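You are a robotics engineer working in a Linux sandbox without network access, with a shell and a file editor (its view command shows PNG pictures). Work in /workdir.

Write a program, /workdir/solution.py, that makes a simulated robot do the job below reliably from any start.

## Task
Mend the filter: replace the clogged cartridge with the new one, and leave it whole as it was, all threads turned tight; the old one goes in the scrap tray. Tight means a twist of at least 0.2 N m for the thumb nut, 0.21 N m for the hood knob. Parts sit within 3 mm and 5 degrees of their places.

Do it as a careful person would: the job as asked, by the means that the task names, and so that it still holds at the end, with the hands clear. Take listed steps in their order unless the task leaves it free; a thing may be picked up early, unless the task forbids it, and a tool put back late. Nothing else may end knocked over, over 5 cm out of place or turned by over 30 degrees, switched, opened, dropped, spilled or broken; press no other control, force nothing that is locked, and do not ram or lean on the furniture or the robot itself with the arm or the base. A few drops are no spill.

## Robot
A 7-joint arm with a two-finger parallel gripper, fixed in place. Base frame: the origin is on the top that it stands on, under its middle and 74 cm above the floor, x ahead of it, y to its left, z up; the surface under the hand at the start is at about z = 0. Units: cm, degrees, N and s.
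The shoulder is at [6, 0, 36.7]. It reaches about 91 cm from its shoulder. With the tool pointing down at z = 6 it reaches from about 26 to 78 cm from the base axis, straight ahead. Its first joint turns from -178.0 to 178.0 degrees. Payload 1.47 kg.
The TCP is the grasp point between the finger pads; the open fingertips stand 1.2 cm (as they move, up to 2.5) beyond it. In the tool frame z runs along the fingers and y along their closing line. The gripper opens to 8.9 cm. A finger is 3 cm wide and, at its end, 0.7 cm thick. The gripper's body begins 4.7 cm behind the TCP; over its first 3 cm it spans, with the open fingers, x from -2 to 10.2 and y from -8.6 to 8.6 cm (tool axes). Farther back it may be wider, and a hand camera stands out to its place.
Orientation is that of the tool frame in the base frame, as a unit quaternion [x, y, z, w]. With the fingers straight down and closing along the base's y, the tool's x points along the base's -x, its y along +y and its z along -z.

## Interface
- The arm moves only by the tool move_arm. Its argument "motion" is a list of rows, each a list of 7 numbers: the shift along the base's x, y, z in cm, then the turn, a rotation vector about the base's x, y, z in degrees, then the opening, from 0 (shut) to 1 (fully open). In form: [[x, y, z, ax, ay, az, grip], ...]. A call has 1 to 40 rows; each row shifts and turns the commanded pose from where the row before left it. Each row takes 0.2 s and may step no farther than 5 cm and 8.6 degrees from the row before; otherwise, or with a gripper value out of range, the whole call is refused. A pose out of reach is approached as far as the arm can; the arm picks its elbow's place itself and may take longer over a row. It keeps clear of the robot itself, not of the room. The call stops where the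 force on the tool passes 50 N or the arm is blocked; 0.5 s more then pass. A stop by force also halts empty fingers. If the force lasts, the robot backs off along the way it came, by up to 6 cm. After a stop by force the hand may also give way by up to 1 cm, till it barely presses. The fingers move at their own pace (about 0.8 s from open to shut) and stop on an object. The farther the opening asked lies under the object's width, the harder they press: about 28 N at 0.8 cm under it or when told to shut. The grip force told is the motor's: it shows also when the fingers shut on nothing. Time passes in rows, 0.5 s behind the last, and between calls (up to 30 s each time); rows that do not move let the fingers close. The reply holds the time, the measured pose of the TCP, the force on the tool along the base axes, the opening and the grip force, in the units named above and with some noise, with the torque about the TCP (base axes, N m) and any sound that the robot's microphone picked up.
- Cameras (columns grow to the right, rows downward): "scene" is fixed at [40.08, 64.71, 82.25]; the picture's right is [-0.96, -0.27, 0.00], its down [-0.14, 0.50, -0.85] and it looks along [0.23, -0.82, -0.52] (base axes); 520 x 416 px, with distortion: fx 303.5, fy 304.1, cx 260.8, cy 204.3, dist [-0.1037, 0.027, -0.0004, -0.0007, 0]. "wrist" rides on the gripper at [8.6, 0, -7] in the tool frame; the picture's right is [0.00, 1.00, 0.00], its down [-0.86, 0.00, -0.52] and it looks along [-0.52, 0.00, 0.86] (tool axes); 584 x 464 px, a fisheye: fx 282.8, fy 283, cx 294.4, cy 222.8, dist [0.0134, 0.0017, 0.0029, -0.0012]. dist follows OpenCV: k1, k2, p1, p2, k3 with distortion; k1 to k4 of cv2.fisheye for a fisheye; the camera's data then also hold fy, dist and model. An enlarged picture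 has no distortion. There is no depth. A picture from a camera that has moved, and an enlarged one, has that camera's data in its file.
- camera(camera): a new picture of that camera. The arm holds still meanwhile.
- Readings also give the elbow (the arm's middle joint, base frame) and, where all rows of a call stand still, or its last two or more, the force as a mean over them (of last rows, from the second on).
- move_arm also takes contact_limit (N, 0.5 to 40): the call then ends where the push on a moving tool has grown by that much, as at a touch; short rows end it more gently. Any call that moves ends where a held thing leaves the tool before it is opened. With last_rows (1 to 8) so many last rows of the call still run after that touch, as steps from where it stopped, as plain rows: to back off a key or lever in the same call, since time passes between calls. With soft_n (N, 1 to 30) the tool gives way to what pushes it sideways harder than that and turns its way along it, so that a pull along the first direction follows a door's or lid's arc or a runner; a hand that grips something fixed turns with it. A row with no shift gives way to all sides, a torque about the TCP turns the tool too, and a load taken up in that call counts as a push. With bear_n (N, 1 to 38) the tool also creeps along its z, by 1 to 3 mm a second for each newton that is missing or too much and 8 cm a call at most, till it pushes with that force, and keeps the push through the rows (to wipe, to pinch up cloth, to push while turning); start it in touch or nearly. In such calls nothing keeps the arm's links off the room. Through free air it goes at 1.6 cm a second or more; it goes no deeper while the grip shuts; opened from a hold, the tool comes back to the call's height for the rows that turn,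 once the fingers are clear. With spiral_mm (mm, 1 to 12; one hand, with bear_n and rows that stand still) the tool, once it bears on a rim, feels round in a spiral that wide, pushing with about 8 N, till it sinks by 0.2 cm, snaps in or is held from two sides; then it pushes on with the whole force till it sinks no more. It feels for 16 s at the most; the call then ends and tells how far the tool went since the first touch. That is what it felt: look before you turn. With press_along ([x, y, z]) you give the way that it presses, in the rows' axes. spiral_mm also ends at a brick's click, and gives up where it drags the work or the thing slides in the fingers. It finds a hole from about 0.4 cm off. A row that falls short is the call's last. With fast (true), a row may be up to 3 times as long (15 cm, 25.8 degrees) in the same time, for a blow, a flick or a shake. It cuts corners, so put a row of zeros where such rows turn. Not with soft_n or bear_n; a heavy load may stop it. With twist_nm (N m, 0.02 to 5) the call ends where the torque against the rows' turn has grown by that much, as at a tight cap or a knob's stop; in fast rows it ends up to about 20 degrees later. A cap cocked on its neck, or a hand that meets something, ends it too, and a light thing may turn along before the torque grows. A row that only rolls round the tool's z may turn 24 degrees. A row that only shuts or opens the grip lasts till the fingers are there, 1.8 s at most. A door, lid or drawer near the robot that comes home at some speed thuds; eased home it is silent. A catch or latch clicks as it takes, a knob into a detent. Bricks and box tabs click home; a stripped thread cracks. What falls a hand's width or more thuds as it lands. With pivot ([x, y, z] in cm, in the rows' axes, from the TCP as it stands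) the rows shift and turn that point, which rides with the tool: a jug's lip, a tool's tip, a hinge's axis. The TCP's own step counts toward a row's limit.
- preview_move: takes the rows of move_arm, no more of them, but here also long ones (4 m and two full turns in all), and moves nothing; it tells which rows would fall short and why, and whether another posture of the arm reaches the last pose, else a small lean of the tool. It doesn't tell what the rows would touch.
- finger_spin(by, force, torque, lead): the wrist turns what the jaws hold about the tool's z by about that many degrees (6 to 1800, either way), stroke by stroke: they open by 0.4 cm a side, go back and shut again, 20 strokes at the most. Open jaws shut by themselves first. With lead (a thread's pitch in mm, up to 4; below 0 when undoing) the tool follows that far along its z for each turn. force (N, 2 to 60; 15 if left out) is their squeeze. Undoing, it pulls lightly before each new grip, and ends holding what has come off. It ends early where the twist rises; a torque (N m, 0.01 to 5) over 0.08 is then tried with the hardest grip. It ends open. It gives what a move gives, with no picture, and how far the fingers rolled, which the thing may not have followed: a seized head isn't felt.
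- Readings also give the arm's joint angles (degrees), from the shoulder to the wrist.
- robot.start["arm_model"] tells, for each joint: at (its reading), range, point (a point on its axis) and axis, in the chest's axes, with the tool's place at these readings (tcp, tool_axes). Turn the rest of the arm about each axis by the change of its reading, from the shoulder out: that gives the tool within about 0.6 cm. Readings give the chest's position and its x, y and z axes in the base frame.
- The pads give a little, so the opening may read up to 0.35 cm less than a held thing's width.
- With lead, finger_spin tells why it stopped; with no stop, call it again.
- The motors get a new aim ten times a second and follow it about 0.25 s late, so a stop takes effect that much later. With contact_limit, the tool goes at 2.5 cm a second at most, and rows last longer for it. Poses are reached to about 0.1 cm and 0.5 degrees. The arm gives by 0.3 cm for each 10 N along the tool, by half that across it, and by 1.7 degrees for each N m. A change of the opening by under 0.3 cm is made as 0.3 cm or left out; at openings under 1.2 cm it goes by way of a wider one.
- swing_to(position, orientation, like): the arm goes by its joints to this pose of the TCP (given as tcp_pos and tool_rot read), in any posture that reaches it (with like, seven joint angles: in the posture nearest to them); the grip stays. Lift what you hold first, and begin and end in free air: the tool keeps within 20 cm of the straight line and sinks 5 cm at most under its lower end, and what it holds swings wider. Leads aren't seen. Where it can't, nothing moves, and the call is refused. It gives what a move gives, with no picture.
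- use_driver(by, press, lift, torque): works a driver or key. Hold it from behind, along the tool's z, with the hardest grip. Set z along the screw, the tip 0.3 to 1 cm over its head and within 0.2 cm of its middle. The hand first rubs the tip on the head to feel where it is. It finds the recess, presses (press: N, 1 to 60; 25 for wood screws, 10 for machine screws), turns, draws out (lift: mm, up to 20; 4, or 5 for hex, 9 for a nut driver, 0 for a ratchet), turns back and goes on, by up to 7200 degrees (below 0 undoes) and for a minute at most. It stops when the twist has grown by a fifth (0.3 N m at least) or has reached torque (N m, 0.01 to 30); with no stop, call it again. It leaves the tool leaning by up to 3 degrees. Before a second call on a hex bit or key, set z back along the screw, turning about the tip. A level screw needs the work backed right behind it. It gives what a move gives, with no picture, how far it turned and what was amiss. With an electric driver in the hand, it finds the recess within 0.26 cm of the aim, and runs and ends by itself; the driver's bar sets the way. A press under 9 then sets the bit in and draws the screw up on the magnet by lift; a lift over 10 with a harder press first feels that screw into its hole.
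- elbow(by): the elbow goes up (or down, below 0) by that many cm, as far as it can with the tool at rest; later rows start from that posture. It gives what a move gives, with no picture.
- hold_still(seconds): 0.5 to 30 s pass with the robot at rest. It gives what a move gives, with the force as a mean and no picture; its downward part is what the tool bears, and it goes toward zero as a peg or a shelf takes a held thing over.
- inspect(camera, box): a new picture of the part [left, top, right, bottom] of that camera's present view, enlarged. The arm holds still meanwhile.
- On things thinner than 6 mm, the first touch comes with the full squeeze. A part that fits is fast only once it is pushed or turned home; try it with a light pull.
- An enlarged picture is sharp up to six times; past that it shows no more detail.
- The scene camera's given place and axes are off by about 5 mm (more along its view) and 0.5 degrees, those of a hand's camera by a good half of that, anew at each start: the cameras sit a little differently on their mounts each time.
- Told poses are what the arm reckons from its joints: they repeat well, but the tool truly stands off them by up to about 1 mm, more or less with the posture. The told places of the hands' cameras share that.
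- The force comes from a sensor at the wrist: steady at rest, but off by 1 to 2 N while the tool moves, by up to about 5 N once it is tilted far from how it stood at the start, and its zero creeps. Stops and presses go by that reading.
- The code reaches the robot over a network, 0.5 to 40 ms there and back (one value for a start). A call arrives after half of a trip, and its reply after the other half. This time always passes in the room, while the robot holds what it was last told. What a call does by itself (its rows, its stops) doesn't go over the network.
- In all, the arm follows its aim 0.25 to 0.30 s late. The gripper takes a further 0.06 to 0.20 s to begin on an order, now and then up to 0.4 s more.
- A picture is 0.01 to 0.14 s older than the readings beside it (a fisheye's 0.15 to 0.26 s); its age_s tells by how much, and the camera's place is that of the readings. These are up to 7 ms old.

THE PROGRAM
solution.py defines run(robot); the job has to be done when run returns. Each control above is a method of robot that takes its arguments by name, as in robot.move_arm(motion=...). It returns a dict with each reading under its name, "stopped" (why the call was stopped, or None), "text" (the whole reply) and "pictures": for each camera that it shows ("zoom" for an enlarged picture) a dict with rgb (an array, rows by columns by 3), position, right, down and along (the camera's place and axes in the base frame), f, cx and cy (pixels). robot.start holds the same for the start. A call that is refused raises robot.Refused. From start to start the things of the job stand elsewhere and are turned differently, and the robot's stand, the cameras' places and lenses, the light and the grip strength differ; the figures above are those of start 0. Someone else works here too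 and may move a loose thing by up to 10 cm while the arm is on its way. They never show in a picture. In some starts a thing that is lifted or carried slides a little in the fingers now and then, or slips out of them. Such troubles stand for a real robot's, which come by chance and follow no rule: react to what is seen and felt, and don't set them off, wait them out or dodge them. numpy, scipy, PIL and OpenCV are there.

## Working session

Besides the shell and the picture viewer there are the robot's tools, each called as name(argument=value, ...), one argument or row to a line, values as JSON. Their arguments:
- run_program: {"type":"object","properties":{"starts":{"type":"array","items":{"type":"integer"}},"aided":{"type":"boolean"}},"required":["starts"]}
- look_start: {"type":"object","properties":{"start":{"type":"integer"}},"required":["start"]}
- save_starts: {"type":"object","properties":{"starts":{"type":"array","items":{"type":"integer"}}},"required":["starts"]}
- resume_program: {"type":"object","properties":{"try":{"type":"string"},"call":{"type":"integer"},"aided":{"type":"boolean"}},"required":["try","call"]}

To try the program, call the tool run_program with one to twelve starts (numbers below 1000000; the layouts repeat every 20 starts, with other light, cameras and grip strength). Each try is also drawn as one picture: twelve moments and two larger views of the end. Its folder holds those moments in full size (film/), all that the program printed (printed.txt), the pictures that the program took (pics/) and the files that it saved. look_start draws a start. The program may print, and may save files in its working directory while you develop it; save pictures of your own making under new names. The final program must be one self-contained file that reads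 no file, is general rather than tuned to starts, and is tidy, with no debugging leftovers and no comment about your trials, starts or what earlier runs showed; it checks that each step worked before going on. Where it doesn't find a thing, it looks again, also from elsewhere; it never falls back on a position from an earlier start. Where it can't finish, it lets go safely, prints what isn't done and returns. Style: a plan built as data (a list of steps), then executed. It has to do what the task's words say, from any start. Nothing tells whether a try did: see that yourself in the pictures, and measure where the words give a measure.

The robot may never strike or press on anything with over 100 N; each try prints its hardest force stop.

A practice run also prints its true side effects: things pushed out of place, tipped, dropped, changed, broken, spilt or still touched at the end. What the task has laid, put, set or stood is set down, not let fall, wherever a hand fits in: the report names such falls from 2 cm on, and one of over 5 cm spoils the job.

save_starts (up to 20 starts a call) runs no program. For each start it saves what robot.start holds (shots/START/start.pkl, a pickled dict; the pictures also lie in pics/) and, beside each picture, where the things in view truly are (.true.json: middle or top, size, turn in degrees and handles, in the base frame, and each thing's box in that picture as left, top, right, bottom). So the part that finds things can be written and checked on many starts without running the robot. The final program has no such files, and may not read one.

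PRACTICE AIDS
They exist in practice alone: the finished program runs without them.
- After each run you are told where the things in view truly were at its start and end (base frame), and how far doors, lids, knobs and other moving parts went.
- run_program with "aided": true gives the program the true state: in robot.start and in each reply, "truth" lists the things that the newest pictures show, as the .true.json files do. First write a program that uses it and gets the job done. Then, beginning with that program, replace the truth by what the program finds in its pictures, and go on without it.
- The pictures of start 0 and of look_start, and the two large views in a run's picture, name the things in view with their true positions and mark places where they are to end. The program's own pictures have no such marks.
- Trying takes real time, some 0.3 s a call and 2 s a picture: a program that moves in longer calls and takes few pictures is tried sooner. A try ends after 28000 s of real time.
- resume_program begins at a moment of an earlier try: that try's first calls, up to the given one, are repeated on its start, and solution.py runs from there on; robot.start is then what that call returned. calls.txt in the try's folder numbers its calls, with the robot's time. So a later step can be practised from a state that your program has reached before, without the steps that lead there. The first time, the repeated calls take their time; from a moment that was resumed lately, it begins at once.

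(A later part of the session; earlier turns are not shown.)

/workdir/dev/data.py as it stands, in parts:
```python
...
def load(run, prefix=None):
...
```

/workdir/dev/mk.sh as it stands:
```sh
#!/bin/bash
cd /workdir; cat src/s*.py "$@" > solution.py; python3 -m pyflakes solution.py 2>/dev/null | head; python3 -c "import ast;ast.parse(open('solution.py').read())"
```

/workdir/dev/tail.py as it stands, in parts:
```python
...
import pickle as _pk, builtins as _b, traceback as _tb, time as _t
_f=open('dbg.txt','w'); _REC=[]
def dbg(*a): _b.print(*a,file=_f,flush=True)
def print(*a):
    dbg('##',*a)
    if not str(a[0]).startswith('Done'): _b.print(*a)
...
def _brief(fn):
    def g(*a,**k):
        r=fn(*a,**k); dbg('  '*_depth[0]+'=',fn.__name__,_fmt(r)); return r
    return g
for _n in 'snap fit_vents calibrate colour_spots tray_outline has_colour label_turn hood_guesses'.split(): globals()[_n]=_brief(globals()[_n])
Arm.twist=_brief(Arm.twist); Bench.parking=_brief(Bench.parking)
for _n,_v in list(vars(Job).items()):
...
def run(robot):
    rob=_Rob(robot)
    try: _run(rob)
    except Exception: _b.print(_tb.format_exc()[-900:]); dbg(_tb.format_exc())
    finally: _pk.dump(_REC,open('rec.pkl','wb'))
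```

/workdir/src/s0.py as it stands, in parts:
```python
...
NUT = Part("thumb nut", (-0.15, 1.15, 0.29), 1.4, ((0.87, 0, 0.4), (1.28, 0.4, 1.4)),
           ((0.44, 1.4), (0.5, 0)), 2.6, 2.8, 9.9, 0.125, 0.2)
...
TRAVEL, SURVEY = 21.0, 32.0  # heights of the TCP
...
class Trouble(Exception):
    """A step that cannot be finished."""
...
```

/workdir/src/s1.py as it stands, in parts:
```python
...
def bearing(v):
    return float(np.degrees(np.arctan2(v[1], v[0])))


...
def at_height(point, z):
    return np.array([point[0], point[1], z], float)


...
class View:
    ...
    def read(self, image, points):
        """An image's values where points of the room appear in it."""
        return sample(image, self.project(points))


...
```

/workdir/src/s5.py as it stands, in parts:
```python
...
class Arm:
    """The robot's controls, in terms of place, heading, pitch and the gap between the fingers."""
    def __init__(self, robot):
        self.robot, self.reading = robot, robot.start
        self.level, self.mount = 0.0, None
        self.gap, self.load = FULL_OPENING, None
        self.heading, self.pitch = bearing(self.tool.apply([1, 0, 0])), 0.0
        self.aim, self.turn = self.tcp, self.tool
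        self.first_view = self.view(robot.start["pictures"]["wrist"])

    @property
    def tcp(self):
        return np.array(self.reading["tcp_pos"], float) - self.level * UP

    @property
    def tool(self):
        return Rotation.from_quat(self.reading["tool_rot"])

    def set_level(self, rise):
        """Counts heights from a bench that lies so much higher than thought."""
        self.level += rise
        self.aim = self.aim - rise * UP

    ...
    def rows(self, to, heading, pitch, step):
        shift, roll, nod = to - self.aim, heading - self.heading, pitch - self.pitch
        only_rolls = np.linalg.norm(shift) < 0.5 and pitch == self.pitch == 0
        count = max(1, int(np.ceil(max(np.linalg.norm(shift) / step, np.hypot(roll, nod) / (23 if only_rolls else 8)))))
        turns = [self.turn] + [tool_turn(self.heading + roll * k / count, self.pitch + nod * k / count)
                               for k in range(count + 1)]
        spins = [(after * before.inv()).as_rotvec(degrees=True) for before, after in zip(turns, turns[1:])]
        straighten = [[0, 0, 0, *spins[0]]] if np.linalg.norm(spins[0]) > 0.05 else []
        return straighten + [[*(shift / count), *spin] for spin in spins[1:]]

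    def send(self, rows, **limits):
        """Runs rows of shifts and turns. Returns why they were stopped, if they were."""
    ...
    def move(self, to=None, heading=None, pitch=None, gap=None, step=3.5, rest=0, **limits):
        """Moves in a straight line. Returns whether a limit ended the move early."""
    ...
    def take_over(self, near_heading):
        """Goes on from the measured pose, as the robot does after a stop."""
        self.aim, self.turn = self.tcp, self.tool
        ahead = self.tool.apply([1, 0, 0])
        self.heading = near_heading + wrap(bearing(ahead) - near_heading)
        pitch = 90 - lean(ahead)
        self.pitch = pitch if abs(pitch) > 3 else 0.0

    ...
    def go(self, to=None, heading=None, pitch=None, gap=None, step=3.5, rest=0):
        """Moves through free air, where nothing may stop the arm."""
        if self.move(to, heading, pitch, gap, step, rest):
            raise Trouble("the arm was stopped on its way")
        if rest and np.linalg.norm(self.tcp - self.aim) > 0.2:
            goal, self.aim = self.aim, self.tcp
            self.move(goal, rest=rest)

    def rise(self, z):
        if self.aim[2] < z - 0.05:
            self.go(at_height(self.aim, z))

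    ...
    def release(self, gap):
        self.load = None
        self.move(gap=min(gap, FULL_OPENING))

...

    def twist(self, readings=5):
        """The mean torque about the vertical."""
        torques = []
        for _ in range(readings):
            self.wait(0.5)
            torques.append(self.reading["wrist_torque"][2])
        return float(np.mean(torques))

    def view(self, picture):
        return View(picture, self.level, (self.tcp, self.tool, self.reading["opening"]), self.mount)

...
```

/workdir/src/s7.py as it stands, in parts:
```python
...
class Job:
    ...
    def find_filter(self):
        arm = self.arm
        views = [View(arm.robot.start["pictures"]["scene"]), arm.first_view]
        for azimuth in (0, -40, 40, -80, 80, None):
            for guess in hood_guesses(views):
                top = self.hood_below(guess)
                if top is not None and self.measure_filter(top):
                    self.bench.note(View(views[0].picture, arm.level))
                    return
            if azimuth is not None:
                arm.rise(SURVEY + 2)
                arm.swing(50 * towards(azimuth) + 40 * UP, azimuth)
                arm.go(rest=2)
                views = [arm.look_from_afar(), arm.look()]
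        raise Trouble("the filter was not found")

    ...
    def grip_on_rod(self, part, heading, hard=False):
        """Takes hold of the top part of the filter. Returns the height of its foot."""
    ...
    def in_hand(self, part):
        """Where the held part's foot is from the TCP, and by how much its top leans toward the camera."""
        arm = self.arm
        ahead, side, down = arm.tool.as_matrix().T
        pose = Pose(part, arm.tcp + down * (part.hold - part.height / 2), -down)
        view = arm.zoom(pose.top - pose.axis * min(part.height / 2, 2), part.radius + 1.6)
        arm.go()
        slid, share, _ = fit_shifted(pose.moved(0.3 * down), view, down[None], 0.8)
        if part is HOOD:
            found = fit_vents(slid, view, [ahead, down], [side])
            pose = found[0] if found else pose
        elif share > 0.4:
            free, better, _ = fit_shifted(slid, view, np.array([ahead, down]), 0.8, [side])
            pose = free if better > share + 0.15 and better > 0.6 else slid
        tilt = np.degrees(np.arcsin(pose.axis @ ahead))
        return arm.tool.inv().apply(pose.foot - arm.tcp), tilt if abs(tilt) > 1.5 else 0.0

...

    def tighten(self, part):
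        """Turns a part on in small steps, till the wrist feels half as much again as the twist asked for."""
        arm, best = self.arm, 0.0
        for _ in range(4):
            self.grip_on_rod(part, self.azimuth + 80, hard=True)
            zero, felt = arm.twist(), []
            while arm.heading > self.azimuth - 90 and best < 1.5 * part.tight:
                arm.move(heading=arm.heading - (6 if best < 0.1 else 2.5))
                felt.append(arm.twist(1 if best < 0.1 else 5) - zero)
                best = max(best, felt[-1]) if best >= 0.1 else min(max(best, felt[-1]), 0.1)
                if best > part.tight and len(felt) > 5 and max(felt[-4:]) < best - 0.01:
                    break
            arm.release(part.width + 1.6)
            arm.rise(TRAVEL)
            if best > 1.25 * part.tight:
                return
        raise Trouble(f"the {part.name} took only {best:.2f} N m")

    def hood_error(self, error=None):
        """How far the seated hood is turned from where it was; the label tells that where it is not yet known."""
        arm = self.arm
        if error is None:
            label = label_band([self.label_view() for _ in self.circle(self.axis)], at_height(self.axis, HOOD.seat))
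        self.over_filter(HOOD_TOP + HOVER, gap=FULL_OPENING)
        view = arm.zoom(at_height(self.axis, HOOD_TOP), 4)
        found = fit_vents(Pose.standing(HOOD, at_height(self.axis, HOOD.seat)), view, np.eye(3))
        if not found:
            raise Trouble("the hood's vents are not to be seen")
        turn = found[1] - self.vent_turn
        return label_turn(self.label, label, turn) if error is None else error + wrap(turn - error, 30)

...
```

run_program(
  starts=[0,4],
  aided=true,
)

```text
start 0: the program ran to its end; ended at 855 s after 620 calls; force stops 0; side effects: none; picture: runs/018_start0/film.png
truly, at the start (base frame, cm): new cartridge middle [56.0, -16.3, 2.8], turned 97.0 degrees; filter hood middle [46.0, -12.0, 7.6], turned 180.0 degrees; hood knob middle [46.0, -12.0, 13.1], turned 180.0 degrees; scrap top [29.5, -10.5, 0.4], turned 180.0 degrees; leaflet middle [20.7, -29.2, 13.3], turned -177.0 degrees; scrap tray middle [29.5, -10.5, 1.5], turned 180.0 degrees
truly, at the end (base frame, cm): new cartridge middle [46.0, -12.0, 5.7], turned 97.0 degrees; clamp disc middle [46.0, -12.0, 9.2], turned 177.0 degrees; filter hood middle [56.4, -6.0, 4.6], turned 180.0 degrees; thumb nut middle [46.0, -12.0, 10.6], turned 148.0 degrees; hood knob middle [46.0, 0.1, 1.0], turned -34.0 degrees; clogged cartridge middle [29.1, -10.6, 3.2], turned 146.0 degrees; scrap top [29.5, -10.5, 0.4], turned 180.0 degrees; scrap tray middle [29.5, -10.5, 1.5], turned 180.0 degrees; leaflet middle [20.7, -29.2, 13.3], turned -177.0 degrees
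Stopped: the thumb nut took only 0.21 N m. Not done: tighten the thumb nut; put on the hood; turn the hood as it was; screw on the hood knob; tighten the hood knob

start 4: the program ran to its end; ended at 1466 s after 1244 calls; force stops 0; side effects: none; picture: runs/018_start4/film.png
truly, at the start (base frame, cm): new cartridge middle [37.4, -43.1, 2.8], turned -167.0 degrees; filter hood middle [43.1, -33.2, 7.6], turned -45.0 degrees; hood knob middle [43.1, -33.2, 13.1], turned -45.0 degrees; scrap top [53.7, -46.0, 0.4], turned -45.0 degrees
truly, at the end (base frame, cm): new cartridge middle [43.2, -33.2, 5.7], turned -167.0 degrees; clamp disc middle [43.1, -33.3, 9.2], turned 26.0 degrees; filter hood middle [29.7, -35.7, 4.6], turned -45.0 degrees; thumb nut middle [43.1, -33.2, 10.6], turned 129.0 degrees; hood knob middle [35.1, -24.1, 1.0], turned 90.0 degrees; clogged cartridge middle [54.4, -46.1, 3.2], turned 44.0 degrees; scrap top [53.7, -46.0, 0.4], turned -45.0 degrees; scrap tray middle [53.7, -46.0, 1.5], turned -45.0 degrees; leaflet middle [78.6, -42.4, 13.3], turned -44.0 degrees
The clamp disc slipped out of the fingers; looking for it.
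Stopped: the thumb nut took only 0.22 N m. Not done: tighten the thumb nut; put on the hood; turn the hood as it was; screw on the hood knob; tighten the hood knob
```

```bash
cd /workdir; wc -l src/*; grep -v -E "^\s*\. " runs/018_start0/dbg.txt | cut -c1-170 | head -230
```

```text
   67 src/s0.py
  152 src/s1.py
  117 src/s2.py
  255 src/s3.py
   42 src/s4.py
  150 src/s5.py
   96 src/s6.py
  523 src/s7.py
 1402 total
= hood_guesses ([ 45.  -12.   12.1], [ 41.  -18.   12.1])
> hood_below [ 45.  -12.   12.1]
     TRUTH new cartridge [56.0, -16.3, 2.8] yaw 97.0 tilt 0
     TRUTH filter hood [46.0, -12.0, 7.6] yaw 180.0 tilt 0
     TRUTH hood knob [46.0, -12.0, 13.1] yaw 180.0 tilt 0
     TRUTH scrap tray [29.5, -10.5, 1.5] yaw 180.0 tilt 0
< hood_below [ 45.68 -11.81  12.1 ]
> measure_filter [ 45.68 -11.81  12.1 ]
  = calibrate ([ 0.31  0.22  0.28  0.01 -0.   -0.01], [ 45.96 -12.03   0.  ], 0.36)
< measure_filter True
## Done: find the filter
> find_tray (., ., .)
  = tray_outline ([ 29.08 -10.4    0.  ], [5.12 6.87], 90.00)
> search new cartridge [ 45.96 -12.03   0.  ] (., ., .)
  = colour_spots ([ 56.46 -16.53   4.  ], [48.46 -9.53  2.  ], [ 20.46 -20.03   3.  ])
  > examine new cartridge [ 56.46 -16.53   4.  ]
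    > close_view new cartridge [ 56.46 -16.53   4.  ] 95.33
    < close_view .
    > standing_in new cartridge [ 56.46 -16.53   4.  ]
      = snap (tridge@[ 55.99 -16.28   0.  ] lean 0/0, 0.79, 154)
      = has_colour True
    < standing_in tridge@[ 55.99 -16.28   0.  ] lean 0/0
  < examine tridge@[ 55.99 -16.28   0.  ] lean 0/0
< search tridge@[ 55.99 -16.28   0.  ] lean 0/0
## Done: find the scrap tray and the new cartridge
> choose_parking hood knob
  = parking ([ 4.596e+01 -3.000e-02  0.000e+00], 39.96)
< choose_parking ([ 4.596e+01 -3.000e-02  0.000e+00], 39.96)
> fetch hood knob 39.96
  > unscrew hood knob
    > grip_on_rod hood knob -104.67
      > seen_on_rod hood knob
        = snap (d knob@[ 45.96 -12.03  12.09] lean 0/0, 0.91, 121)
        = snap (d knob@[ 46.   -11.92  11.9 ] lean 0/0, 0.91, 121)
        = has_colour True
      < seen_on_rod d knob@[ 46.   -11.92  11.9 ] lean 0/0
      > reach_for hood knob [ 45.96 -12.03  15.  ] True
      < reach_for True
    < grip_on_rod 12.10
> park hood knob ([ 4.596e+01 -3.000e-02  0.000e+00], 39.96)
  > set_down hood knob [ 4.596e+01 -3.000e-02  0.000e+00] 39.96
  < set_down True
> locate hood knob
  > examine hood knob [ 4.596e+01 -3.000e-02  9.500e-01]
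    > close_view hood knob [ 4.596e+01 -3.000e-02  9.500e-01] 39.96
         TRUTH hood knob [46.0, 0.1, 1.0] yaw -34.0 tilt 0
    < close_view .
    > standing_in hood knob [ 4.596e+01 -3.000e-02  9.500e-01]
      = snap (d knob@[45.97  0.05  0.  ] lean 0/0, 0.81, 120)
      = snap (d knob@[ 4.584e+01 -3.000e-02  1.900e+00] lean 180/0, 0.58, 146)
      = has_colour True
    < standing_in d knob@[45.97  0.05  0.  ] lean 0/0
  < examine d knob@[45.97  0.05  0.  ] lean 0/0
< locate d knob@[45.97  0.05  0.  ] lean 0/0
## Done: take off the hood knob
> choose_parking filter hood
  = parking ([56.35 -6.03  0.  ], -16.11)
< choose_parking ([56.35 -6.03  0.  ], -16.11)
> fetch filter hood -16.11
  > grip_on_rod filter hood -16.11
    > seen_on_rod filter hood
         TRUTH thumb nut [46.0, -12.0, 10.6] yaw 180.0 tilt 0
      = snap (r hood@[ 45.96 -12.03   3.08] lean 0/0, 0.69, 208)
      = fit_vents (r hood@[ 45.96 -12.03   3.02] lean 0/0, 0.36)
    < seen_on_rod r hood@[ 45.96 -12.03   3.02] lean 0/0
    > reach_for filter hood [ 45.96 -12.03  11.5 ] False
    < reach_for True
  < grip_on_rod 3.00
> park filter hood ([56.35 -6.03  0.  ], -16.11)
  > set_down filter hood [56.35 -6.03  0.  ] -16.11
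  < set_down True
> locate filter hood
  > examine filter hood [56.35 -6.03  4.55]
    > close_view filter hood [56.35 -6.03  4.55] -16.11
         TRUTH filter hood [56.4, -6.0, 4.6] yaw 180.0 tilt 0
         TRUTH clogged cartridge [46.0, -12.0, 5.8] yaw 180.0 tilt 0
    < close_view .
    > standing_in filter hood [56.35 -6.03  4.55]
      = fit_vents (r hood@[56.43 -5.97  0.  ] lean 0/0, 0.31)
    < standing_in r hood@[56.43 -5.97  0.  ] lean 0/0
  < examine r hood@[56.43 -5.97  0.  ] lean 0/0
< locate r hood@[56.43 -5.97  0.  ] lean 0/0
## Done: take off the hood
> choose_parking thumb nut
     TRUTH clamp disc [46.0, -12.0, 9.2] yaw 180.0 tilt 0
  = parking ([38.46  0.96  0.  ], 41.43)
< choose_parking ([38.46  0.96  0.  ], 41.43)
> fetch thumb nut 41.43
  > unscrew thumb nut
    > grip_on_rod thumb nut -104.67
      > seen_on_rod thumb nut
        = snap (mb nut@[ 45.96 -12.03   9.83] lean 0/0, 0.86, 88)
        = snap (mb nut@[ 45.93 -12.11   9.97] lean 0/0, 0.82, 88)
        = has_colour True
      < seen_on_rod mb nut@[ 45.93 -12.11   9.97] lean 0/0
      > reach_for thumb nut [ 45.96 -12.03  12.7 ] True
      < reach_for True
    < grip_on_rod 9.90
> park thumb nut ([38.46  0.96  0.  ], 41.43)
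  > set_down thumb nut [38.46  0.96  0.  ] 41.43
  < set_down True
> locate thumb nut
  > examine thumb nut [38.46  0.96  0.7 ]
    > close_view thumb nut [38.46  0.96  0.7 ] 41.43
         TRUTH thumb nut [38.5, 1.1, 0.7] yaw -64.0 tilt 0
    < close_view .
    > standing_in thumb nut [38.46  0.96  0.7 ]
      = snap (mb nut@[38.52  1.11  0.  ] lean 0/0, 0.88, 88)
      = snap (mb nut@[38.38  1.03  1.4 ] lean 180/0, 0.41, 131)
      = has_colour True
    < standing_in mb nut@[38.52  1.11  0.  ] lean 0/0
  < examine mb nut@[38.52  1.11  0.  ] lean 0/0
< locate mb nut@[38.52  1.11  0.  ] lean 0/0
## Done: take off the thumb nut
> choose_parking clamp disc
  = parking ([ 52.71 -23.72   0.  ], 25.77)
< choose_parking ([ 52.71 -23.72   0.  ], 25.77)
> fetch clamp disc 25.77
  > grip_on_rod clamp disc 25.77
    > seen_on_rod clamp disc
      = snap (p disc@[ 45.96 -12.03   8.37] lean 0/0, 0.85, 174)
      = snap (p disc@[ 45.97 -12.03   8.39] lean 0/0, 0.84, 174)
      = has_colour True
    < seen_on_rod p disc@[ 45.97 -12.03   8.39] lean 0/0
    > reach_for clamp disc [ 45.96 -12.03  11.45] False
    < reach_for True
  < grip_on_rod 8.50
> park clamp disc ([ 52.71 -23.72   0.  ], 25.77)
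  > set_down clamp disc [ 52.71 -23.72   0.  ] 25.77
  < set_down True
> locate clamp disc
  > examine clamp disc [ 52.71 -23.72   0.7 ]
    > close_view clamp disc [ 52.71 -23.72   0.7 ] 25.77
         TRUTH clamp disc [52.7, -23.6, 0.7] yaw -177.0 tilt 0
    < close_view .
    > standing_in clamp disc [ 52.71 -23.72   0.7 ]
      = snap (p disc@[ 52.77 -23.65   0.  ] lean 0/0, 0.91, 174)
      = snap (p disc@[ 53.28 -23.53   1.4 ] lean 180/0, 0.44, 112)
      = has_colour True
    < standing_in p disc@[ 52.77 -23.65   0.  ] lean 0/0
  < examine p disc@[ 52.77 -23.65   0.  ] lean 0/0
< locate p disc@[ 52.77 -23.65   0.  ] lean 0/0
## Done: take off the clamp disc
> find_tray (.)
  = tray_outline ([ 29.08 -10.65   0.  ], [5.12 7.12], 90.00)
> fetch clogged cartridge 25.77
  > grip_on_rod clogged cartridge 25.77
    > seen_on_rod clogged cartridge
      = snap (tridge@[ 45.96 -12.03   2.85] lean 0/0, 0.80, 153)
      = snap (tridge@[ 45.93 -12.     2.82] lean 0/0, 0.84, 153)
      = has_colour True
    < seen_on_rod tridge@[ 45.93 -12.     2.82] lean 0/0
    > reach_for clogged cartridge [ 45.96 -12.03   9.  ] False
    < reach_for True
  < grip_on_rod 3.00
> tray_spot
< tray_spot [ 29.08 -10.65   0.4 ]
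   TRUTH clogged cartridge [29.0, -10.5, 16.8] yaw 145.0 tilt 0
= tray_outline ([ 29.21 -10.53   0.  ], [5.12 6.62], 90.00)
> set_down clogged cartridge [ 29.08 -10.65   0.4 ] -10.12
< set_down True
> locate clogged cartridge
  > examine clogged cartridge [ 29.08 -10.65   3.15]
    > close_view clogged cartridge [ 29.08 -10.65   3.15] -10.12
         TRUTH clogged cartridge [29.1, -10.6, 3.2] yaw 146.0 tilt 0
    < close_view .
    > standing_in clogged cartridge [ 29.08 -10.65   3.15]
      = snap (tridge@[ 29.09 -10.62   0.4 ] lean 0/0, 0.82, 153)
      = has_colour True
    < standing_in tridge@[ 29.09 -10.62   0.4 ] lean 0/0
  < examine tridge@[ 29.09 -10.62   0.4 ] lean 0/0
< locate tridge@[ 29.09 -10.62   0.4 ] lean 0/0
> find_tray (.)
  = tray_outline ([ 29.21 -10.4    0.  ], [5.12 6.75], 90.00)
## Done: put the clogged cartridge in the scrap tray
> fetch new cartridge -10.12
  > locate new cartridge
    > examine new cartridge [ 55.99 -16.28   2.75]
      > close_view new cartridge [ 55.99 -16.28   2.75] -10.12
      < close_view .
      > standing_in new cartridge [ 55.99 -16.28   2.75]
        = snap (tridge@[ 56.01 -16.37   0.  ] lean 0/0, 0.87, 153)
        = has_colour True
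      < standing_in tridge@[ 56.01 -16.37   0.  ] lean 0/0
    < examine tridge@[ 56.01 -16.37   0.  ] lean 0/0
  < locate tridge@[ 56.01 -16.37   0.  ] lean 0/0
  > reach_for new cartridge [ 56.01 -16.37   6.  ]
  < reach_for True
> lower_onto_rod new cartridge -36.21
  > in_hand new cartridge
       TRUTH new cartridge [45.9, -11.9, 16.8] yaw 97.0 tilt 0
    = snap (tridge@[ 45.91 -11.92  14.05] lean 0/-108, 0.71, 153)
    = snap (tridge@[ 45.88 -11.9   14.04] lean 1/-48, 0.71, 153)
  < in_hand ([-0.02  0.    6.05], 0.00)
< lower_onto_rod [ 0.02 -0.01  6.05]
> work_down new cartridge [ 0.02 -0.01  6.05] 3.30
< work_down True
> seen_on_rod new cartridge
     TRUTH new cartridge [46.0, -11.9, 5.8] yaw 97.0 tilt 0
  = snap (tridge@[ 45.96 -12.03   2.96] lean 0/0, 0.67, 153)
  = snap (tridge@[ 45.97 -11.97   2.89] lean 0/0, 0.86, 153)
  = has_colour True
< seen_on_rod tridge@[ 45.97 -11.97   2.89] lean 0/0
## Done: put on the new cartridge
> fetch clamp disc -36.21
  > locate clamp disc
    > examine clamp disc [ 52.77 -23.65   0.7 ]
      > close_view clamp disc [ 52.77 -23.65   0.7 ] -36.21
      < close_view .
      > standing_in clamp disc [ 52.77 -23.65   0.7 ]
        = snap (p disc@[ 52.78 -23.63   0.  ] lean 0/0, 0.91, 174)
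        = snap (p disc@[ 53.29 -23.49   1.4 ] lean 180/0, 0.47, 112)
        = has_colour True
      < standing_in p disc@[ 52.78 -23.63   0.  ] lean 0/0
    < examine p disc@[ 52.78 -23.63   0.  ] lean 0/0
  < locate p disc@[ 52.78 -23.63   0.  ] lean 0/0
  > reach_for clamp disc [ 52.78 -23.63   2.95]
  < reach_for True
> lower_onto_rod clamp disc 25.86
  > in_hand clamp disc
       TRUTH clamp disc [45.9, -11.9, 14.8] yaw -177.0 tilt 0
    = snap (p disc@[ 45.91 -11.9   14.11] lean 0/-122, 0.60, 113)
    = snap (p disc@[ 45.53 -12.09  13.74] lean 2/23, 0.78, 113)
  < in_hand ([-0.44 -0.    3.31], 1.94)
< lower_onto_rod [0.3  0.14 3.33]
> work_down clamp disc [0.3  0.14 3.33] 8.80
< work_down True
> seen_on_rod clamp disc
     TRUTH new cartridge [46.0, -12.0, 5.8] yaw 98.0 tilt 0
     TRUTH clamp disc [46.0, -12.0, 9.2] yaw 179.0 tilt 0
```

```bash
cd /workdir; grep -n "grip_on_rod thumb" runs/018_start0/dbg.txt | head; awk '/Done: screw on the thumb/{f=1} f' runs/018_start0/dbg.txt | cut -c1-150 | sed -n '1,75p'; python3 - <<'E'
import pickle
R=pickle.load(open('runs/018_start0/rec.pkl','rb'))
h=[r for r in R if r[0]=='hold_still']
print(h[10][2]['text']); print([r[2]['wrist_torque'][2] for r in h[:70]])
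E
```

```text
238:    > grip_on_rod thumb nut -104.67
661:> grip_on_rod thumb nut 65.33
703:> grip_on_rod thumb nut 65.33
737:> grip_on_rod thumb nut 65.33
770:> grip_on_rod thumb nut 65.33
## Done: screw on the thumb nut
> grip_on_rod thumb nut 65.33
  . 394 t619 [45.92, -11.98, 21.03] h57 p0.3 F [-0.2, 0.3, -0.5] Tz -0.01 o 8.88 0.1 
  . 395 t620 [45.95, -12.0, 21.05] h66 p0.3 F [-0.1, 0.3, -0.8] Tz -0.01 o 8.88 0.1 
  . 396 t621 [46.0, -11.97, 18.3] h66 p0.3 F [-0.2, 0.4, -0.2] Tz 0.0 o 8.88 0.0 contact_limit=6 
  . 397 t622 [46.01, -11.97, 18.33] h66 p0.3 F [-0.3, 0.4, -0.3] Tz 0.0 o 8.88 0.0 
  > seen_on_rod thumb nut
    . 398 t624 [46.01, -11.97, 18.33] h66 p0.3 F [-0.2, 0.4, -0.2] Tz -0.01 o 8.88 0.0 
    . 399 inspect
    = snap (mb nut@[ 45.96 -12.03   9.78] lean 0/0, 0.76, 88)
    = snap (mb nut@[ 46.   -11.92   9.95] lean 0/0, 0.79, 88)
    = has_colour True
  < seen_on_rod mb nut@[ 46.   -11.92   9.95] lean 0/0
  . 400 t625 [46.01, -11.97, 18.33] h66 p0.3 F [-0.2, 0.4, -0.1] Tz 0.0 o 8.88 0.1 
  > reach_for thumb nut [ 45.96 -12.03  12.7 ] True
    . 401 t626 [46.01, -11.97, 18.33] h66 p0.3 F [-0.1, 0.4, -0.2] Tz -0.01 o 4.19 0.1 
    . 402 t629 [46.0, -11.97, 12.67] h66 p0.3 F [-0.5, 0.3, -0.4] Tz 0.0 o 4.19 0.1 contact_limit=5 
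    . 403 t630 [46.02, -11.99, 12.65] h66 p0.3 F [0.6, -0.3, -0.1] Tz -0.01 o 2.59 28.3 
  < reach_for True
< grip_on_rod 9.90
= twist -0.01
. 409 t636 [46.02, -11.99, 12.65] h60 p0.3 F [3.1, 0.4, -0.3] Tz 0.04 o 2.56 28.2 
= twist 0.02
. 411 t638 [46.04, -11.98, 12.65] h54 p0.3 F [1.5, 0.2, -0.2] Tz 0.23 o 2.53 28.1 
= twist 0.15
. 413 t639 [46.02, -12.0, 12.65] h52 p0.3 F [2.9, 0.5, -0.4] Tz 0.19 o 2.53 28.0 
= twist 0.07
. 419 t645 [46.02, -12.0, 12.65] h49 p0.3 F [0.7, 0.3, 0.1] Tz 0.27 o 2.53 27.3 
= twist 0.11
. 425 t651 [46.04, -11.99, 12.65] h47 p0.3 F [-0.3, -0.7, -0.3] Tz 0.28 o 2.53 28.0 
= twist 0.09
. 431 t657 [46.02, -12.0, 12.65] h45 p0.4 F [2.3, 0.3, -0.6] Tz 0.35 o 2.53 27.7 
= twist 0.20
. 437 t662 [45.98, -12.01, 12.65] h42 p0.1 F [0.3, -0.3, -0.4] Tz 0.27 o 2.56 27.8 
= twist 0.11
. 443 t668 [46.02, -11.97, 12.64] h39 p0.1 F [-0.1, -0.4, -0.6] Tz 0.29 o 2.56 27.7 
= twist 0.14
. 449 t674 [45.98, -12.0, 12.64] h37 p0.3 F [2.6, -0.1, -0.7] Tz 0.26 o 2.59 27.6 
= twist 0.13
. 455 t680 [45.97, -12.02, 12.64] h35 p0.4 F [0.1, -0.2, 0.2] Tz 0.25 o 2.59 27.7 
= twist 0.13
. 461 t686 [45.96, -12.01, 12.64] h34 p0.5 F [-0.5, 0.1, -0.7] Tz -0.01 o 4.19 0.1 
. 462 t687 [45.91, -11.93, 20.93] h34 p0.5 F [-0.4, 0.2, -0.6] Tz -0.02 o 4.19 0.1 
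> grip_on_rod thumb nut 65.33
  . 463 t688 [46.0, -11.99, 20.97] h66 p0.2 F [-0.4, 0.2, -0.7] Tz -0.01 o 8.88 0.0 
  . 464 t690 [45.96, -11.98, 18.3] h66 p0.2 F [-0.5, 0.1, -0.9] Tz -0.01 o 8.88 0.1 contact_limit=6 
  . 465 t691 [45.96, -11.96, 18.31] h66 p0.2 F [-0.3, 0.1, -0.5] Tz -0.01 o 8.88 0.1 
  > seen_on_rod thumb nut
    . 466 t692 [45.96, -11.96, 18.31] h66 p0.2 F [-0.2, 0.0, -0.5] Tz -0.01 o 8.88 0.1 
    . 467 inspect
       TRUTH new cartridge [46.0, -12.0, 5.7] yaw 97.0 tilt 0
    = snap (mb nut@[ 45.96 -12.03   9.78] lean 0/0, 0.79, 88)
    = snap (mb nut@[ 46.01 -11.92   9.96] lean 0/0, 0.82, 88)
    = has_colour True
  < seen_on_rod mb nut@[ 46.01 -11.92   9.96] lean 0/0
  . 468 t693 [45.96, -11.96, 18.31] h66 p0.2 F [-0.4, 0.0, -0.6] Tz -0.01 o 8.88 0.0 
  > reach_for thumb nut [ 45.96 -12.03  12.7 ] True
    . 469 t695 [45.96, -11.96, 18.31] h66 p0.2 F [-0.3, -0.1, -0.5] Tz -0.01 o 4.19 0.1 
    . 470 t698 [46.0, -12.0, 12.66] h66 p0.2 F [-0.4, 0.1, -0.6] Tz -0.01 o 4.19 0.0 contact_limit=5 
    . 471 t699 [46.0, -12.01, 12.66] h66 p0.2 F [1.1, -0.5, -0.5] Tz -0.01 o 2.59 28.2 
  < reach_for True
< grip_on_rod 9.90
= twist 0.03
. 477 t705 [46.02, -11.97, 12.66] h64 p0.2 F [0.2, 0.2, -0.6] Tz 0.25 o 2.59 27.8 
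= twist 0.09
. 483 t710 [46.0, -12.0, 12.66] h61 p0.4 F [2.2, 0.8, -0.7] Tz 0.18 o 2.59 28.1 
= twist 0.09
. 489 t716 [45.99, -12.03, 12.65] h59 p0.2 F [0.7, -0.1, -0.3] Tz 0.18 o 2.59 27.4 
= twist 0.03
. 495 t722 [46.01, -11.99, 12.65] h56 p0.1 F [0.1, 0.0, -0.6] Tz 0.17 o 2.59 28.1 
= twist 0.07
. 501 t728 [45.99, -12.02, 12.65] h54 p0.2 F [0.6, -0.4, -0.3] Tz 0.13 o 2.56 28.1 
= twist -0.02
. 507 t734 [46.02, -11.99, 12.64] h51 p0.2 F [0.2, 0.3, -0.8] Tz 0.1 o 2.56 27.9 
= twist -0.04
clock: 643.3
tcp_pos: [46.02, -12.0, 12.65]
tool_rot: [0.9, 0.435, 0.004, -0.001]
wrist_force: [2.8, 0.8, 0.1]
mean force: [3.18, 0.72, -0.28]
wrist_torque: [0.0, 0.04, 0.05]
opening: 2.53
finger_force: 28.4
joint angles: [-51.7, 15.2, 33.1, 139.7, -16.8, 28.3, -56.2]
elbow: [15.6, -7.59, 63.79]
chest position: [-0.01, -0.01, 36.71]
chest axes: [[1.0, 0.0, 0.0], [0.0, 1.0, 0.0], [0.0, 0.0, 1.0]]
[-0.03, 0.0, -0.03, -0.01, 0.02, 0.02, 0.15, 0.15, 0.1, 0.05, 0.05, 0.02, 0.12, 0.13, 0.13, 0.12, 0.07, 0.17, 0.08, 0.07, 0.04, 0.1, 0.25, 0.17, 0.22, 0.17, 0.18, 0.15, 0.05, 0.06, 0.16, 0.14, 0.21, 0.12, 0.17, 0.09, 0.09, 0.16, 0.2, 0.15, 0.05, 0.08, 0.16, 0.18, 0.11, 0.12, 0.1, 0.01, 0.03, 0.02, 0.03, 0.05, 0.12, 0.12, 0.07, 0.06, 0.08, 0.11, 0.12, 0.1, 0.05, 0.05, 0.11, 0.06, -0.01, 0.02, -0.04, 0.14, 0.1, 0.06]
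```

```bash
cd /workdir; cat > dev/x1.py <<'E'
def run(robot):
    a=Arm(robot); F=np.array([45.96,-12.03,0]); az=bearing(F); P=NUT
    def yaw():
        r=robot.inspect(camera='wrist',box=[200,130,390,320]); return [t['yaw'] for t in r['truth'] if t['name']==P.name]
    def grip(h):
        a.release(P.width+1.0); a.go(heading=h); a.grip(P.width,True)
    def turn(by,step,lim):
        h=a.heading; n=int(abs(by)/step)
        st=a.send([[0,0,0,0,0,np.sign(by)*step]]*n,twist_nm=lim); a.take_over(h+by/2)
        return (round(a.heading-h,1), a.reading['wrist_torque'][2], (st or '')[:90])
    a.go(at_height(F,18),az+60,gap=4.2,rest=1); a.go(at_height(F,12.7)); print('start',yaw())
    for lim in (0.2,0.2,0.25,0.25,0.3,0.3,0.3,0.35,0.35,0.4,0.45):
        grip(az+60); y0=yaw(); r=turn(-60,2,lim); print(lim,y0,r,yaw())
    for lim in (0.15,0.2,0.25,0.3,0.35,0.4):
        grip(az-30); y0=yaw(); r=turn(30,1,lim); print('undo',lim,y0,r,yaw())
E
dev/mk.sh dev/x1.py
```

```text
(no output)
```

resume_program(
  try="018_start0",
  call=393,
  aided=true,
)

```text
start 0: the program crashed; ended at 618 s after 0 calls; force stops 0; side effects: none; picture: runs/019_start0/film.png
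truly, at the start (base frame, cm): new cartridge middle [56.0, -16.3, 2.8], turned 97.0 degrees; filter hood middle [46.0, -12.0, 7.6], turned 180.0 degrees; hood knob middle [46.0, -12.0, 13.1], turned 180.0 degrees; scrap top [29.5, -10.5, 0.4], turned 180.0 degrees; leaflet middle [20.7, -29.2, 13.3], turned -177.0 degrees; scrap tray middle [29.5, -10.5, 1.5], turned 180.0 degrees
truly, at the end (base frame, cm): new cartridge middle [46.0, -12.0, 5.8], turned 98.0 degrees; clamp disc middle [46.0, -12.0, 9.2], turned 179.0 degrees; filter hood middle [56.4, -6.0, 4.6], turned 180.0 degrees; thumb nut middle [46.0, -12.0, 10.6], turned 160.0 degrees; hood knob middle [46.0, 0.1, 1.0], turned -34.0 degrees; clogged cartridge middle [29.1, -10.6, 3.2], turned 146.0 degrees; scrap top [29.5, -10.5, 0.4], turned 180.0 degrees; scrap tray middle [29.5, -10.5, 1.5], turned 180.0 degrees; leaflet middle [20.7, -29.2, 13.3], turned -177.0 degrees
Traceback (most recent call last):
  File "solution.py", line 1404, in run
    a=Arm(robot); F=np.array([45.96,-12.03,0]); az=bearing(F); P=NUT
  File "solution.py", line 645, in __init__
    self.first_view = self.view(robot.start["pictures"]["wrist"])
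                                ~~~~~~~~~~~~~~~~~~~~~~~^^^^^^^^^
KeyError: 'wrist'
```

```bash
cd /workdir; sed -i 's/self.first_view = self.view(robot.start\["pictures"\]\["wrist"\])/self.first_view = self.look()/' src/s5.py; sed -i 's/views = \[View(arm.robot.start\["pictures"\]\["scene"\]), arm.first_view\]/views = [arm.look_from_afar(), arm.first_view]/' src/s7.py; dev/mk.sh dev/x1.py
```

```text
(no output)
```

resume_program(
  try="018_start0",
  call=393,
  aided=true,
)

```text
start 0: the program crashed; ended at 618 s after 2 calls; force stops 0; side effects: none; picture: runs/020_start0/film.png
truly, at the start (base frame, cm): new cartridge middle [56.0, -16.3, 2.8], turned 97.0 degrees; filter hood middle [46.0, -12.0, 7.6], turned 180.0 degrees; hood knob middle [46.0, -12.0, 13.1], turned 180.0 degrees; scrap top [29.5, -10.5, 0.4], turned 180.0 degrees; leaflet middle [20.7, -29.2, 13.3], turned -177.0 degrees; scrap tray middle [29.5, -10.5, 1.5], turned 180.0 degrees
truly, at the end (base frame, cm): new cartridge middle [46.0, -12.0, 5.8], turned 98.0 degrees; clamp disc middle [46.0, -12.0, 9.2], turned 179.0 degrees; filter hood middle [56.4, -6.0, 4.6], turned 180.0 degrees; thumb nut middle [46.0, -12.0, 10.6], turned 160.0 degrees; hood knob middle [46.0, 0.1, 1.0], turned -34.0 degrees; clogged cartridge middle [29.1, -10.6, 3.2], turned 146.0 degrees; scrap top [29.5, -10.5, 0.4], turned 180.0 degrees; scrap tray middle [29.5, -10.5, 1.5], turned 180.0 degrees; leaflet middle [20.7, -29.2, 13.3], turned -177.0 degrees
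Traceback (most recent call last):
  File "solution.py", line 1413, in run
    a.go(at_height(F,18),az+60,gap=4.2,rest=1); a.go(at_height(F,12.7)); print('start',yaw())
    ~~~~^^^^^^^^^^^^^^^^^^^^^^^^^^^^^^^^^^^^^^
  File "solution.py", line 728, in go
    if self.move(to, heading, pitch, gap, step, rest):
       ~~~~~~~~~^^^^^^^^^^^^^^^^^^^^^^^^^^^^^^^^^^^^^
  File "solution.py", line 700, in move
    stopped = self.send(self.rows(to, heading, pitch, step) + [[0] * 6] * rest, **limits)
  File "solution.py", line 689, in send
    self.reading = self.robot.move_arm(motion=motion[first:first + 40], **limits)
                   ~~~~~~~~~~~~~~~~~~~^^^^^^^^^^^^^^^^^^^^^^^^^^^^^^^^^^^^^^^^^^^
Refused: row 2 steps farther than a row can; nothing moved
```

```bash
cd /workdir; python3 - <<'E'
s=open('src/s5.py').read()
s=s.replace("only_rolls = np.linalg.norm(shift) < 0.5 and pitch == self.pitch == 0","only_rolls = np.linalg.norm(shift) < abs(roll) / 1000 and pitch == self.pitch == 0")
open('src/s5.py','w').write(s)
E
dev/mk.sh dev/x1.py
```

```text
(no output)
```

resume_program(
  try="018_start0",
  call=393,
  aided=true,
)

```text
start 0: the program ran to its end; ended at 710 s after 106 calls; force stops 0; side effects: mf nut is still touched; picture: runs/021_start0/film.png
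truly, at the start (base frame, cm): new cartridge middle [56.0, -16.3, 2.8], turned 97.0 degrees; filter hood middle [46.0, -12.0, 7.6], turned 180.0 degrees; hood knob middle [46.0, -12.0, 13.1], turned 180.0 degrees; scrap top [29.5, -10.5, 0.4], turned 180.0 degrees; leaflet middle [20.7, -29.2, 13.3], turned -177.0 degrees; scrap tray middle [29.5, -10.5, 1.5], turned 180.0 degrees
truly, at the end (base frame, cm): new cartridge middle [46.0, -12.0, 5.8], turned 98.0 degrees; clamp disc middle [46.0, -12.0, 9.2], turned 180.0 degrees; filter hood middle [56.4, -6.0, 4.6], turned 180.0 degrees; thumb nut middle [46.0, -12.0, 10.6], turned -153.0 degrees; hood knob middle [46.0, 0.1, 1.0], turned -34.0 degrees; clogged cartridge middle [29.1, -10.6, 3.2], turned 146.0 degrees; scrap top [29.5, -10.5, 0.4], turned 180.0 degrees; scrap tray middle [29.5, -10.5, 1.5], turned 180.0 degrees; leaflet middle [20.7, -29.2, 13.3], turned -177.0 degrees
start [160.0]
0.2 [160.0] (-0.9, -0.15, 'stopped in row 2: the torque grew by the amount asked; the commanded pose is now the measu') [159.0]
0.2 [159.0] (-1.9, -0.13, 'stopped in row 3: the torque grew by the amount asked; the commanded pose is now the measu') [157.0]
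0.25 [157.0] (0.1, -0.07, 'stopped in row 2: the torque grew by the amount asked; the commanded pose is now the measu') [155.0]
0.25 [155.0] (-0.2, -0.05, 'stopped in row 3: the torque grew by the amount asked; the commanded pose is now the measu') [153.0]
0.3 [153.0] (-1.1, -0.12, 'stopped in row 3: the torque grew by the amount asked; the commanded pose is now the measu') [153.0]
0.3 [153.0] (-1.2, -0.07, 'stopped in row 3: the torque grew by the amount asked; the commanded pose is now the measu') [152.0]
0.3 [152.0] (-0.4, -0.13, 'stopped in row 3: the torque grew by the amount asked; the commanded pose is now the measu') [152.0]
0.35 [152.0] (-0.9, -0.11, 'stopped in row 3: the torque grew by the amount asked; the commanded pose is now the measu') [152.0]
0.35 [152.0] (-0.9, -0.09, 'stopped in row 3: the torque grew by the amount asked; the commanded pose is now the measu') [152.0]
0.4 [152.0] (-59.7, 0.12, '') [150.0]
0.45 [150.0] (-5.1, 0.05, 'stopped in row 4: the torque grew by the amount asked; the commanded pose is now the measu') [149.0]
undo 0.15 [149.0] (0.4, 0.03, 'stopped in row 2: the torque grew by the amount asked; the commanded pose is now the measu') [149.0]
undo 0.2 [149.0] (0.4, 0.17, 'stopped in row 3: the torque grew by the amount asked; the commanded pose is now the measu') [149.0]
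undo 0.25 [149.0] (0.1, 0.17, 'stopped in row 3: the torque grew by the amount asked; the commanded pose is now the measu') [149.0]
undo 0.3 [149.0] (0.2, 0.09, 'stopped in row 3: the torque grew by the amount asked; the commanded pose is now the measu') [149.0]
undo 0.35 [149.0] (29.5, -0.05, '') [177.0]
undo 0.4 [177.0] (30.2, -0.01, '') [-153.0]
```

```bash
cd /workdir; python3 - <<'E'
s=open('dev/x1.py').read()
a=s.index("    for lim in (0.2,0.2")
s=s[:a].replace("(st or '')[:90]","(st or '')[:17]")+'''    for step,L in ((2,0.32),(1,0.32),(4,0.32),(2,0.27)):
        for k in range(5):
            grip(az+60); r=turn(-40,step,L); print(step,L,r,yaw())
        for lim in (0.2,0.24,0.28,0.32,0.36,0.4,0.5):
            grip(az-30); r=turn(24,1,lim)
            if not r[2]: print('   undone at',lim,yaw()); break
'''
open('dev/x1.py','w').write(s)
E
dev/mk.sh dev/x1.py
```

```text
(no output)
```

resume_program(
  try="018_start0",
  call=393,
  aided=true,
)

```text
start 0: the program ran to its end; ended at 850 s after 180 calls; force stops 0; side effects: mf nut is still touched; picture: runs/022_start0/film.png
truly, at the start (base frame, cm): new cartridge middle [56.0, -16.3, 2.8], turned 97.0 degrees; filter hood middle [46.0, -12.0, 7.6], turned 180.0 degrees; hood knob middle [46.0, -12.0, 13.1], turned 180.0 degrees; scrap top [29.5, -10.5, 0.4], turned 180.0 degrees; leaflet middle [20.7, -29.2, 13.3], turned -177.0 degrees; scrap tray middle [29.5, -10.5, 1.5], turned 180.0 degrees
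truly, at the end (base frame, cm): new cartridge middle [46.0, -12.0, 5.7], turned 97.0 degrees; clamp disc middle [46.0, -12.0, 9.2], turned 179.0 degrees; filter hood middle [56.4, -6.0, 4.6], turned 180.0 degrees; thumb nut middle [46.0, -12.0, 10.6], turned 137.0 degrees; hood knob middle [46.0, 0.1, 1.0], turned -34.0 degrees; clogged cartridge middle [29.1, -10.6, 3.2], turned 146.0 degrees; scrap top [29.5, -10.5, 0.4], turned 180.0 degrees; scrap tray middle [29.5, -10.5, 1.5], turned 180.0 degrees; leaflet middle [20.7, -29.2, 13.3], turned -177.0 degrees
start [160.0]
2 0.32 (-25.6, -0.13, 'stopped in row 14') [157.0]
2 0.32 (-29.5, -0.11, 'stopped in row 16') [154.0]
2 0.32 (-32.6, -0.11, 'stopped in row 18') [151.0]
2 0.32 (-1.5, -0.1, 'stopped in row 3:') [151.0]
2 0.32 (-0.9, -0.16, 'stopped in row 3:') [151.0]
   undone at 0.36 [173.0]
1 0.32 (-26.7, -0.14, 'stopped in row 28') [155.0]
1 0.32 (-0.7, -0.03, 'stopped in row 3:') [154.0]
1 0.32 (-0.2, -0.09, 'stopped in row 3:') [154.0]
1 0.32 (-0.4, -0.05, 'stopped in row 3:') [153.0]
1 0.32 (-0.3, -0.13, 'stopped in row 3:') [153.0]
   undone at 0.32 [173.0]
4 0.32 (-26.6, -0.11, 'stopped in row 8:') [155.0]
4 0.32 (-1.4, -0.05, 'stopped in row 2:') [153.0]
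4 0.32 (-39.4, 0.15, '') [151.0]
4 0.32 (-34.8, -0.09, 'stopped in row 10') [151.0]
4 0.32 (-1.9, -0.16, 'stopped in row 3:') [151.0]
   undone at 0.36 [172.0]
2 0.27 (-25.5, -0.19, 'stopped in row 14') [156.0]
2 0.27 (-9.9, -0.12, 'stopped in row 7:') [147.0]
2 0.27 (-15.7, -0.21, 'stopped in row 10') [136.0]
2 0.27 (-16.4, -0.19, 'stopped in row 10') [135.0]
2 0.27 (-16.4, -0.06, 'stopped in row 9:') [134.0]
   undone at 0.32 [137.0]
```

```bash
cd /workdir; python3 - <<'E'
s=open('dev/x1.py').read()
a=s.index("    for step,L in")
s=s[:a]+'''    def ty(): return [t['yaw'] for t in a.reading['truth'] if t['name']==P.name][0]
    def sweep(h,by,step):
        grip(h); out=[(ty(),a.reading['wrist_torque'][2],a.reading['opening'])]
        for k in range(int(abs(by)/step)):
            a.move(heading=a.heading+np.sign(by)*step); out.append((ty(),a.reading['wrist_torque'][2],a.reading['opening']))
        print('h',round(h),by,' '.join('%d:%d'%(y,round(t*100)) for y,t,o in out), 'open',sorted({o for y,t,o in out}))
    sweep(az-30,45,3)
    sweep(az+60,-90,3)
    sweep(az+50,-60,3)
    sweep(az+40,-60,3)
    sweep(az-30,60,3)
    sweep(az+60,-90,3)
    sweep(az-30,60,3)
'''
open('dev/x1.py','w').write(s)
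E
dev/mk.sh dev/x1.py
```

```text
(no output)
```

resume_program(
  try="018_start0",
  call=393,
  aided=true,
)

```text
start 0: the program ran to its end; ended at 759 s after 180 calls; force stops 0; side effects: mf nut is still touched; picture: runs/023_start0/film.png
truly, at the start (base frame, cm): new cartridge middle [56.0, -16.3, 2.8], turned 97.0 degrees; filter hood middle [46.0, -12.0, 7.6], turned 180.0 degrees; hood knob middle [46.0, -12.0, 13.1], turned 180.0 degrees; scrap top [29.5, -10.5, 0.4], turned 180.0 degrees; leaflet middle [20.7, -29.2, 13.3], turned -177.0 degrees; scrap tray middle [29.5, -10.5, 1.5], turned 180.0 degrees
truly, at the end (base frame, cm): new cartridge middle [46.0, -12.0, 5.7], turned 98.0 degrees; clamp disc middle [46.0, -12.0, 9.2], turned 179.0 degrees; filter hood middle [56.4, -6.0, 4.6], turned 180.0 degrees; thumb nut middle [46.0, -12.0, 10.6], turned 152.0 degrees; hood knob middle [46.0, 0.1, 1.0], turned -34.0 degrees; clogged cartridge middle [29.1, -10.6, 3.2], turned 146.0 degrees; scrap top [29.5, -10.5, 0.4], turned 180.0 degrees; scrap tray middle [29.5, -10.5, 1.5], turned 180.0 degrees; leaflet middle [20.7, -29.2, 13.3], turned -177.0 degrees
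start [160.0]
h -45 45 160:1 161:-12 161:-3 161:-17 164:-14 166:-9 169:-7 172:-7 175:-6 178:-6 -178:-4 -176:-6 -172:-4 -170:-4 -167:-2 -164:-3 open [2.53, 2.56, 2.59]
h 45 -90 -164:2 -167:3 -170:3 -173:3 -176:4 -179:4 178:5 175:7 172:6 169:6 166:9 163:14 161:13 161:16 161:12 161:6 161:14 160:18 158:19 156:31 154:31 153:35 152:28 152:27 152:23 152:21 152:12 152:10 152:-2 152:14 152:24 open [2.53, 2.56, 2.59]
h 35 -60 152:5 151:21 151:18 151:13 151:12 151:6 151:5 151:20 151:35 151:24 150:26 150:26 150:17 150:18 150:15 150:8 150:3 150:20 150:29 149:30 149:23 open [2.53, 2.56, 2.59]
h 25 -60 149:-1 149:15 149:10 149:12 149:23 149:32 148:34 148:22 148:26 148:18 148:19 148:13 148:12 148:7 148:18 148:27 148:34 147:21 147:25 147:19 147:15 open [2.53, 2.56, 2.59]
h -45 60 147:-10 147:-30 148:-32 148:-29 148:-25 148:-22 148:-16 148:-12 149:-5 149:-15 149:-31 149:-33 149:-29 150:-23 150:-28 150:-16 150:-21 151:-13 151:-11 151:-12 151:-15 open [2.53, 2.56, 2.59]
h 45 -90 151:0 151:31 150:20 150:22 150:23 150:20 150:14 150:14 150:13 150:7 150:15 150:27 149:38 149:30 149:28 149:20 149:17 149:18 149:8 149:5 149:13 148:27 148:33 148:33 148:28 148:24 148:22 148:18 148:12 148:6 148:5 open [2.53, 2.56, 2.59]
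h -45 60 148:-5 148:-29 148:-33 148:-28 149:-26 149:-23 149:-17 149:-11 149:-7 149:-13 149:-24 150:-35 150:-35 150:-25 151:-27 151:-21 151:-22 151:-17 152:-15 152:-7 152:-17 open [2.53, 2.56, 2.59]
```

```bash
cd /workdir; python3 - <<'E'
s=open('src/s7.py').read()
a=s.index("    def tighten(self, part):"); b=s.index("    def hood_error")
s=s[:a]+'''    def tighten(self, part):
        """Turns a part on in small steps, till the wrist has felt well over the twist asked for three times."""
        arm, felt = self.arm, [0.0] * 3
        for enough in (1.4, 1.3, 1.15):
            zero = arm.twist
            self.grip_on_rod(part, self.azimuth + 80, hard=True)
            while arm.heading > self.azimuth - 80 and sorted(felt)[-3] < 1.4 * part.tight:
                arm.move(heading=arm.heading - 3)
                felt.append(arm.twist - zero)
            arm.release(part.width + 1.6)
            arm.rise(TRAVEL)
            if sorted(felt)[-3] >= enough * part.tight:
                return
        raise Trouble(f"the {part.name} took only {sorted(felt)[-3]:.2f} N m")

'''+s[b:]
s=s.replace("pose = free if better > share + 0.15 and better > 0.6 else slid","pose = free if better > share + 0.35 and better > 0.6 else slid")
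open('src/s7.py','w').write(s)
s=open('src/s5.py').read()
a=s.index("    def twist(self"); b=s.index("    def view(self")
s=s[:a]+s[b:]
s=s.replace('''    def set_level''','''    @property
    def twist(self):
        return self.reading["wrist_torque"][2]

    def set_level''')
open('src/s5.py','w').write(s)
s=open('dev/tail.py').read()
s=s.replace("Arm.twist=_brief(Arm.twist); ","").replace("_f=open(","np.set_printoptions(suppress=True)\n_f=open(")
s=s.replace("_T={}\n","""_T={}; _V=[]
_zoom=Arm.zoom
def _z(self,point,radius):
    import sys
    v=_zoom(self,point,radius); fr=sys._getframe(1); who=fr.f_code.co_name; job=fr.f_locals.get('self'); part=fr.f_locals.get('part')
    _V.append(dict(who=who,part=part and part.name,call=len(_REC)-1,level=self.level,mount=self.mount,hand=(v.tcp,v.tool.as_quat(),v.opening),point=point,axis=job.bench.axis if getattr(job,'bench',None) else None,tone=job.bench.tone if getattr(job,'bench',None) else None))
    return v
Arm.zoom=_z
""").replace("finally: _pk.dump(_REC,open('rec.pkl','wb'))","finally: _pk.dump(_REC,open('rec.pkl','wb')); _pk.dump(_V,open('zooms.pkl','wb'))")
open('dev/tail.py','w').write(s)
E
dev/mk.sh dev/tail.py
```

```text
(no output)
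```

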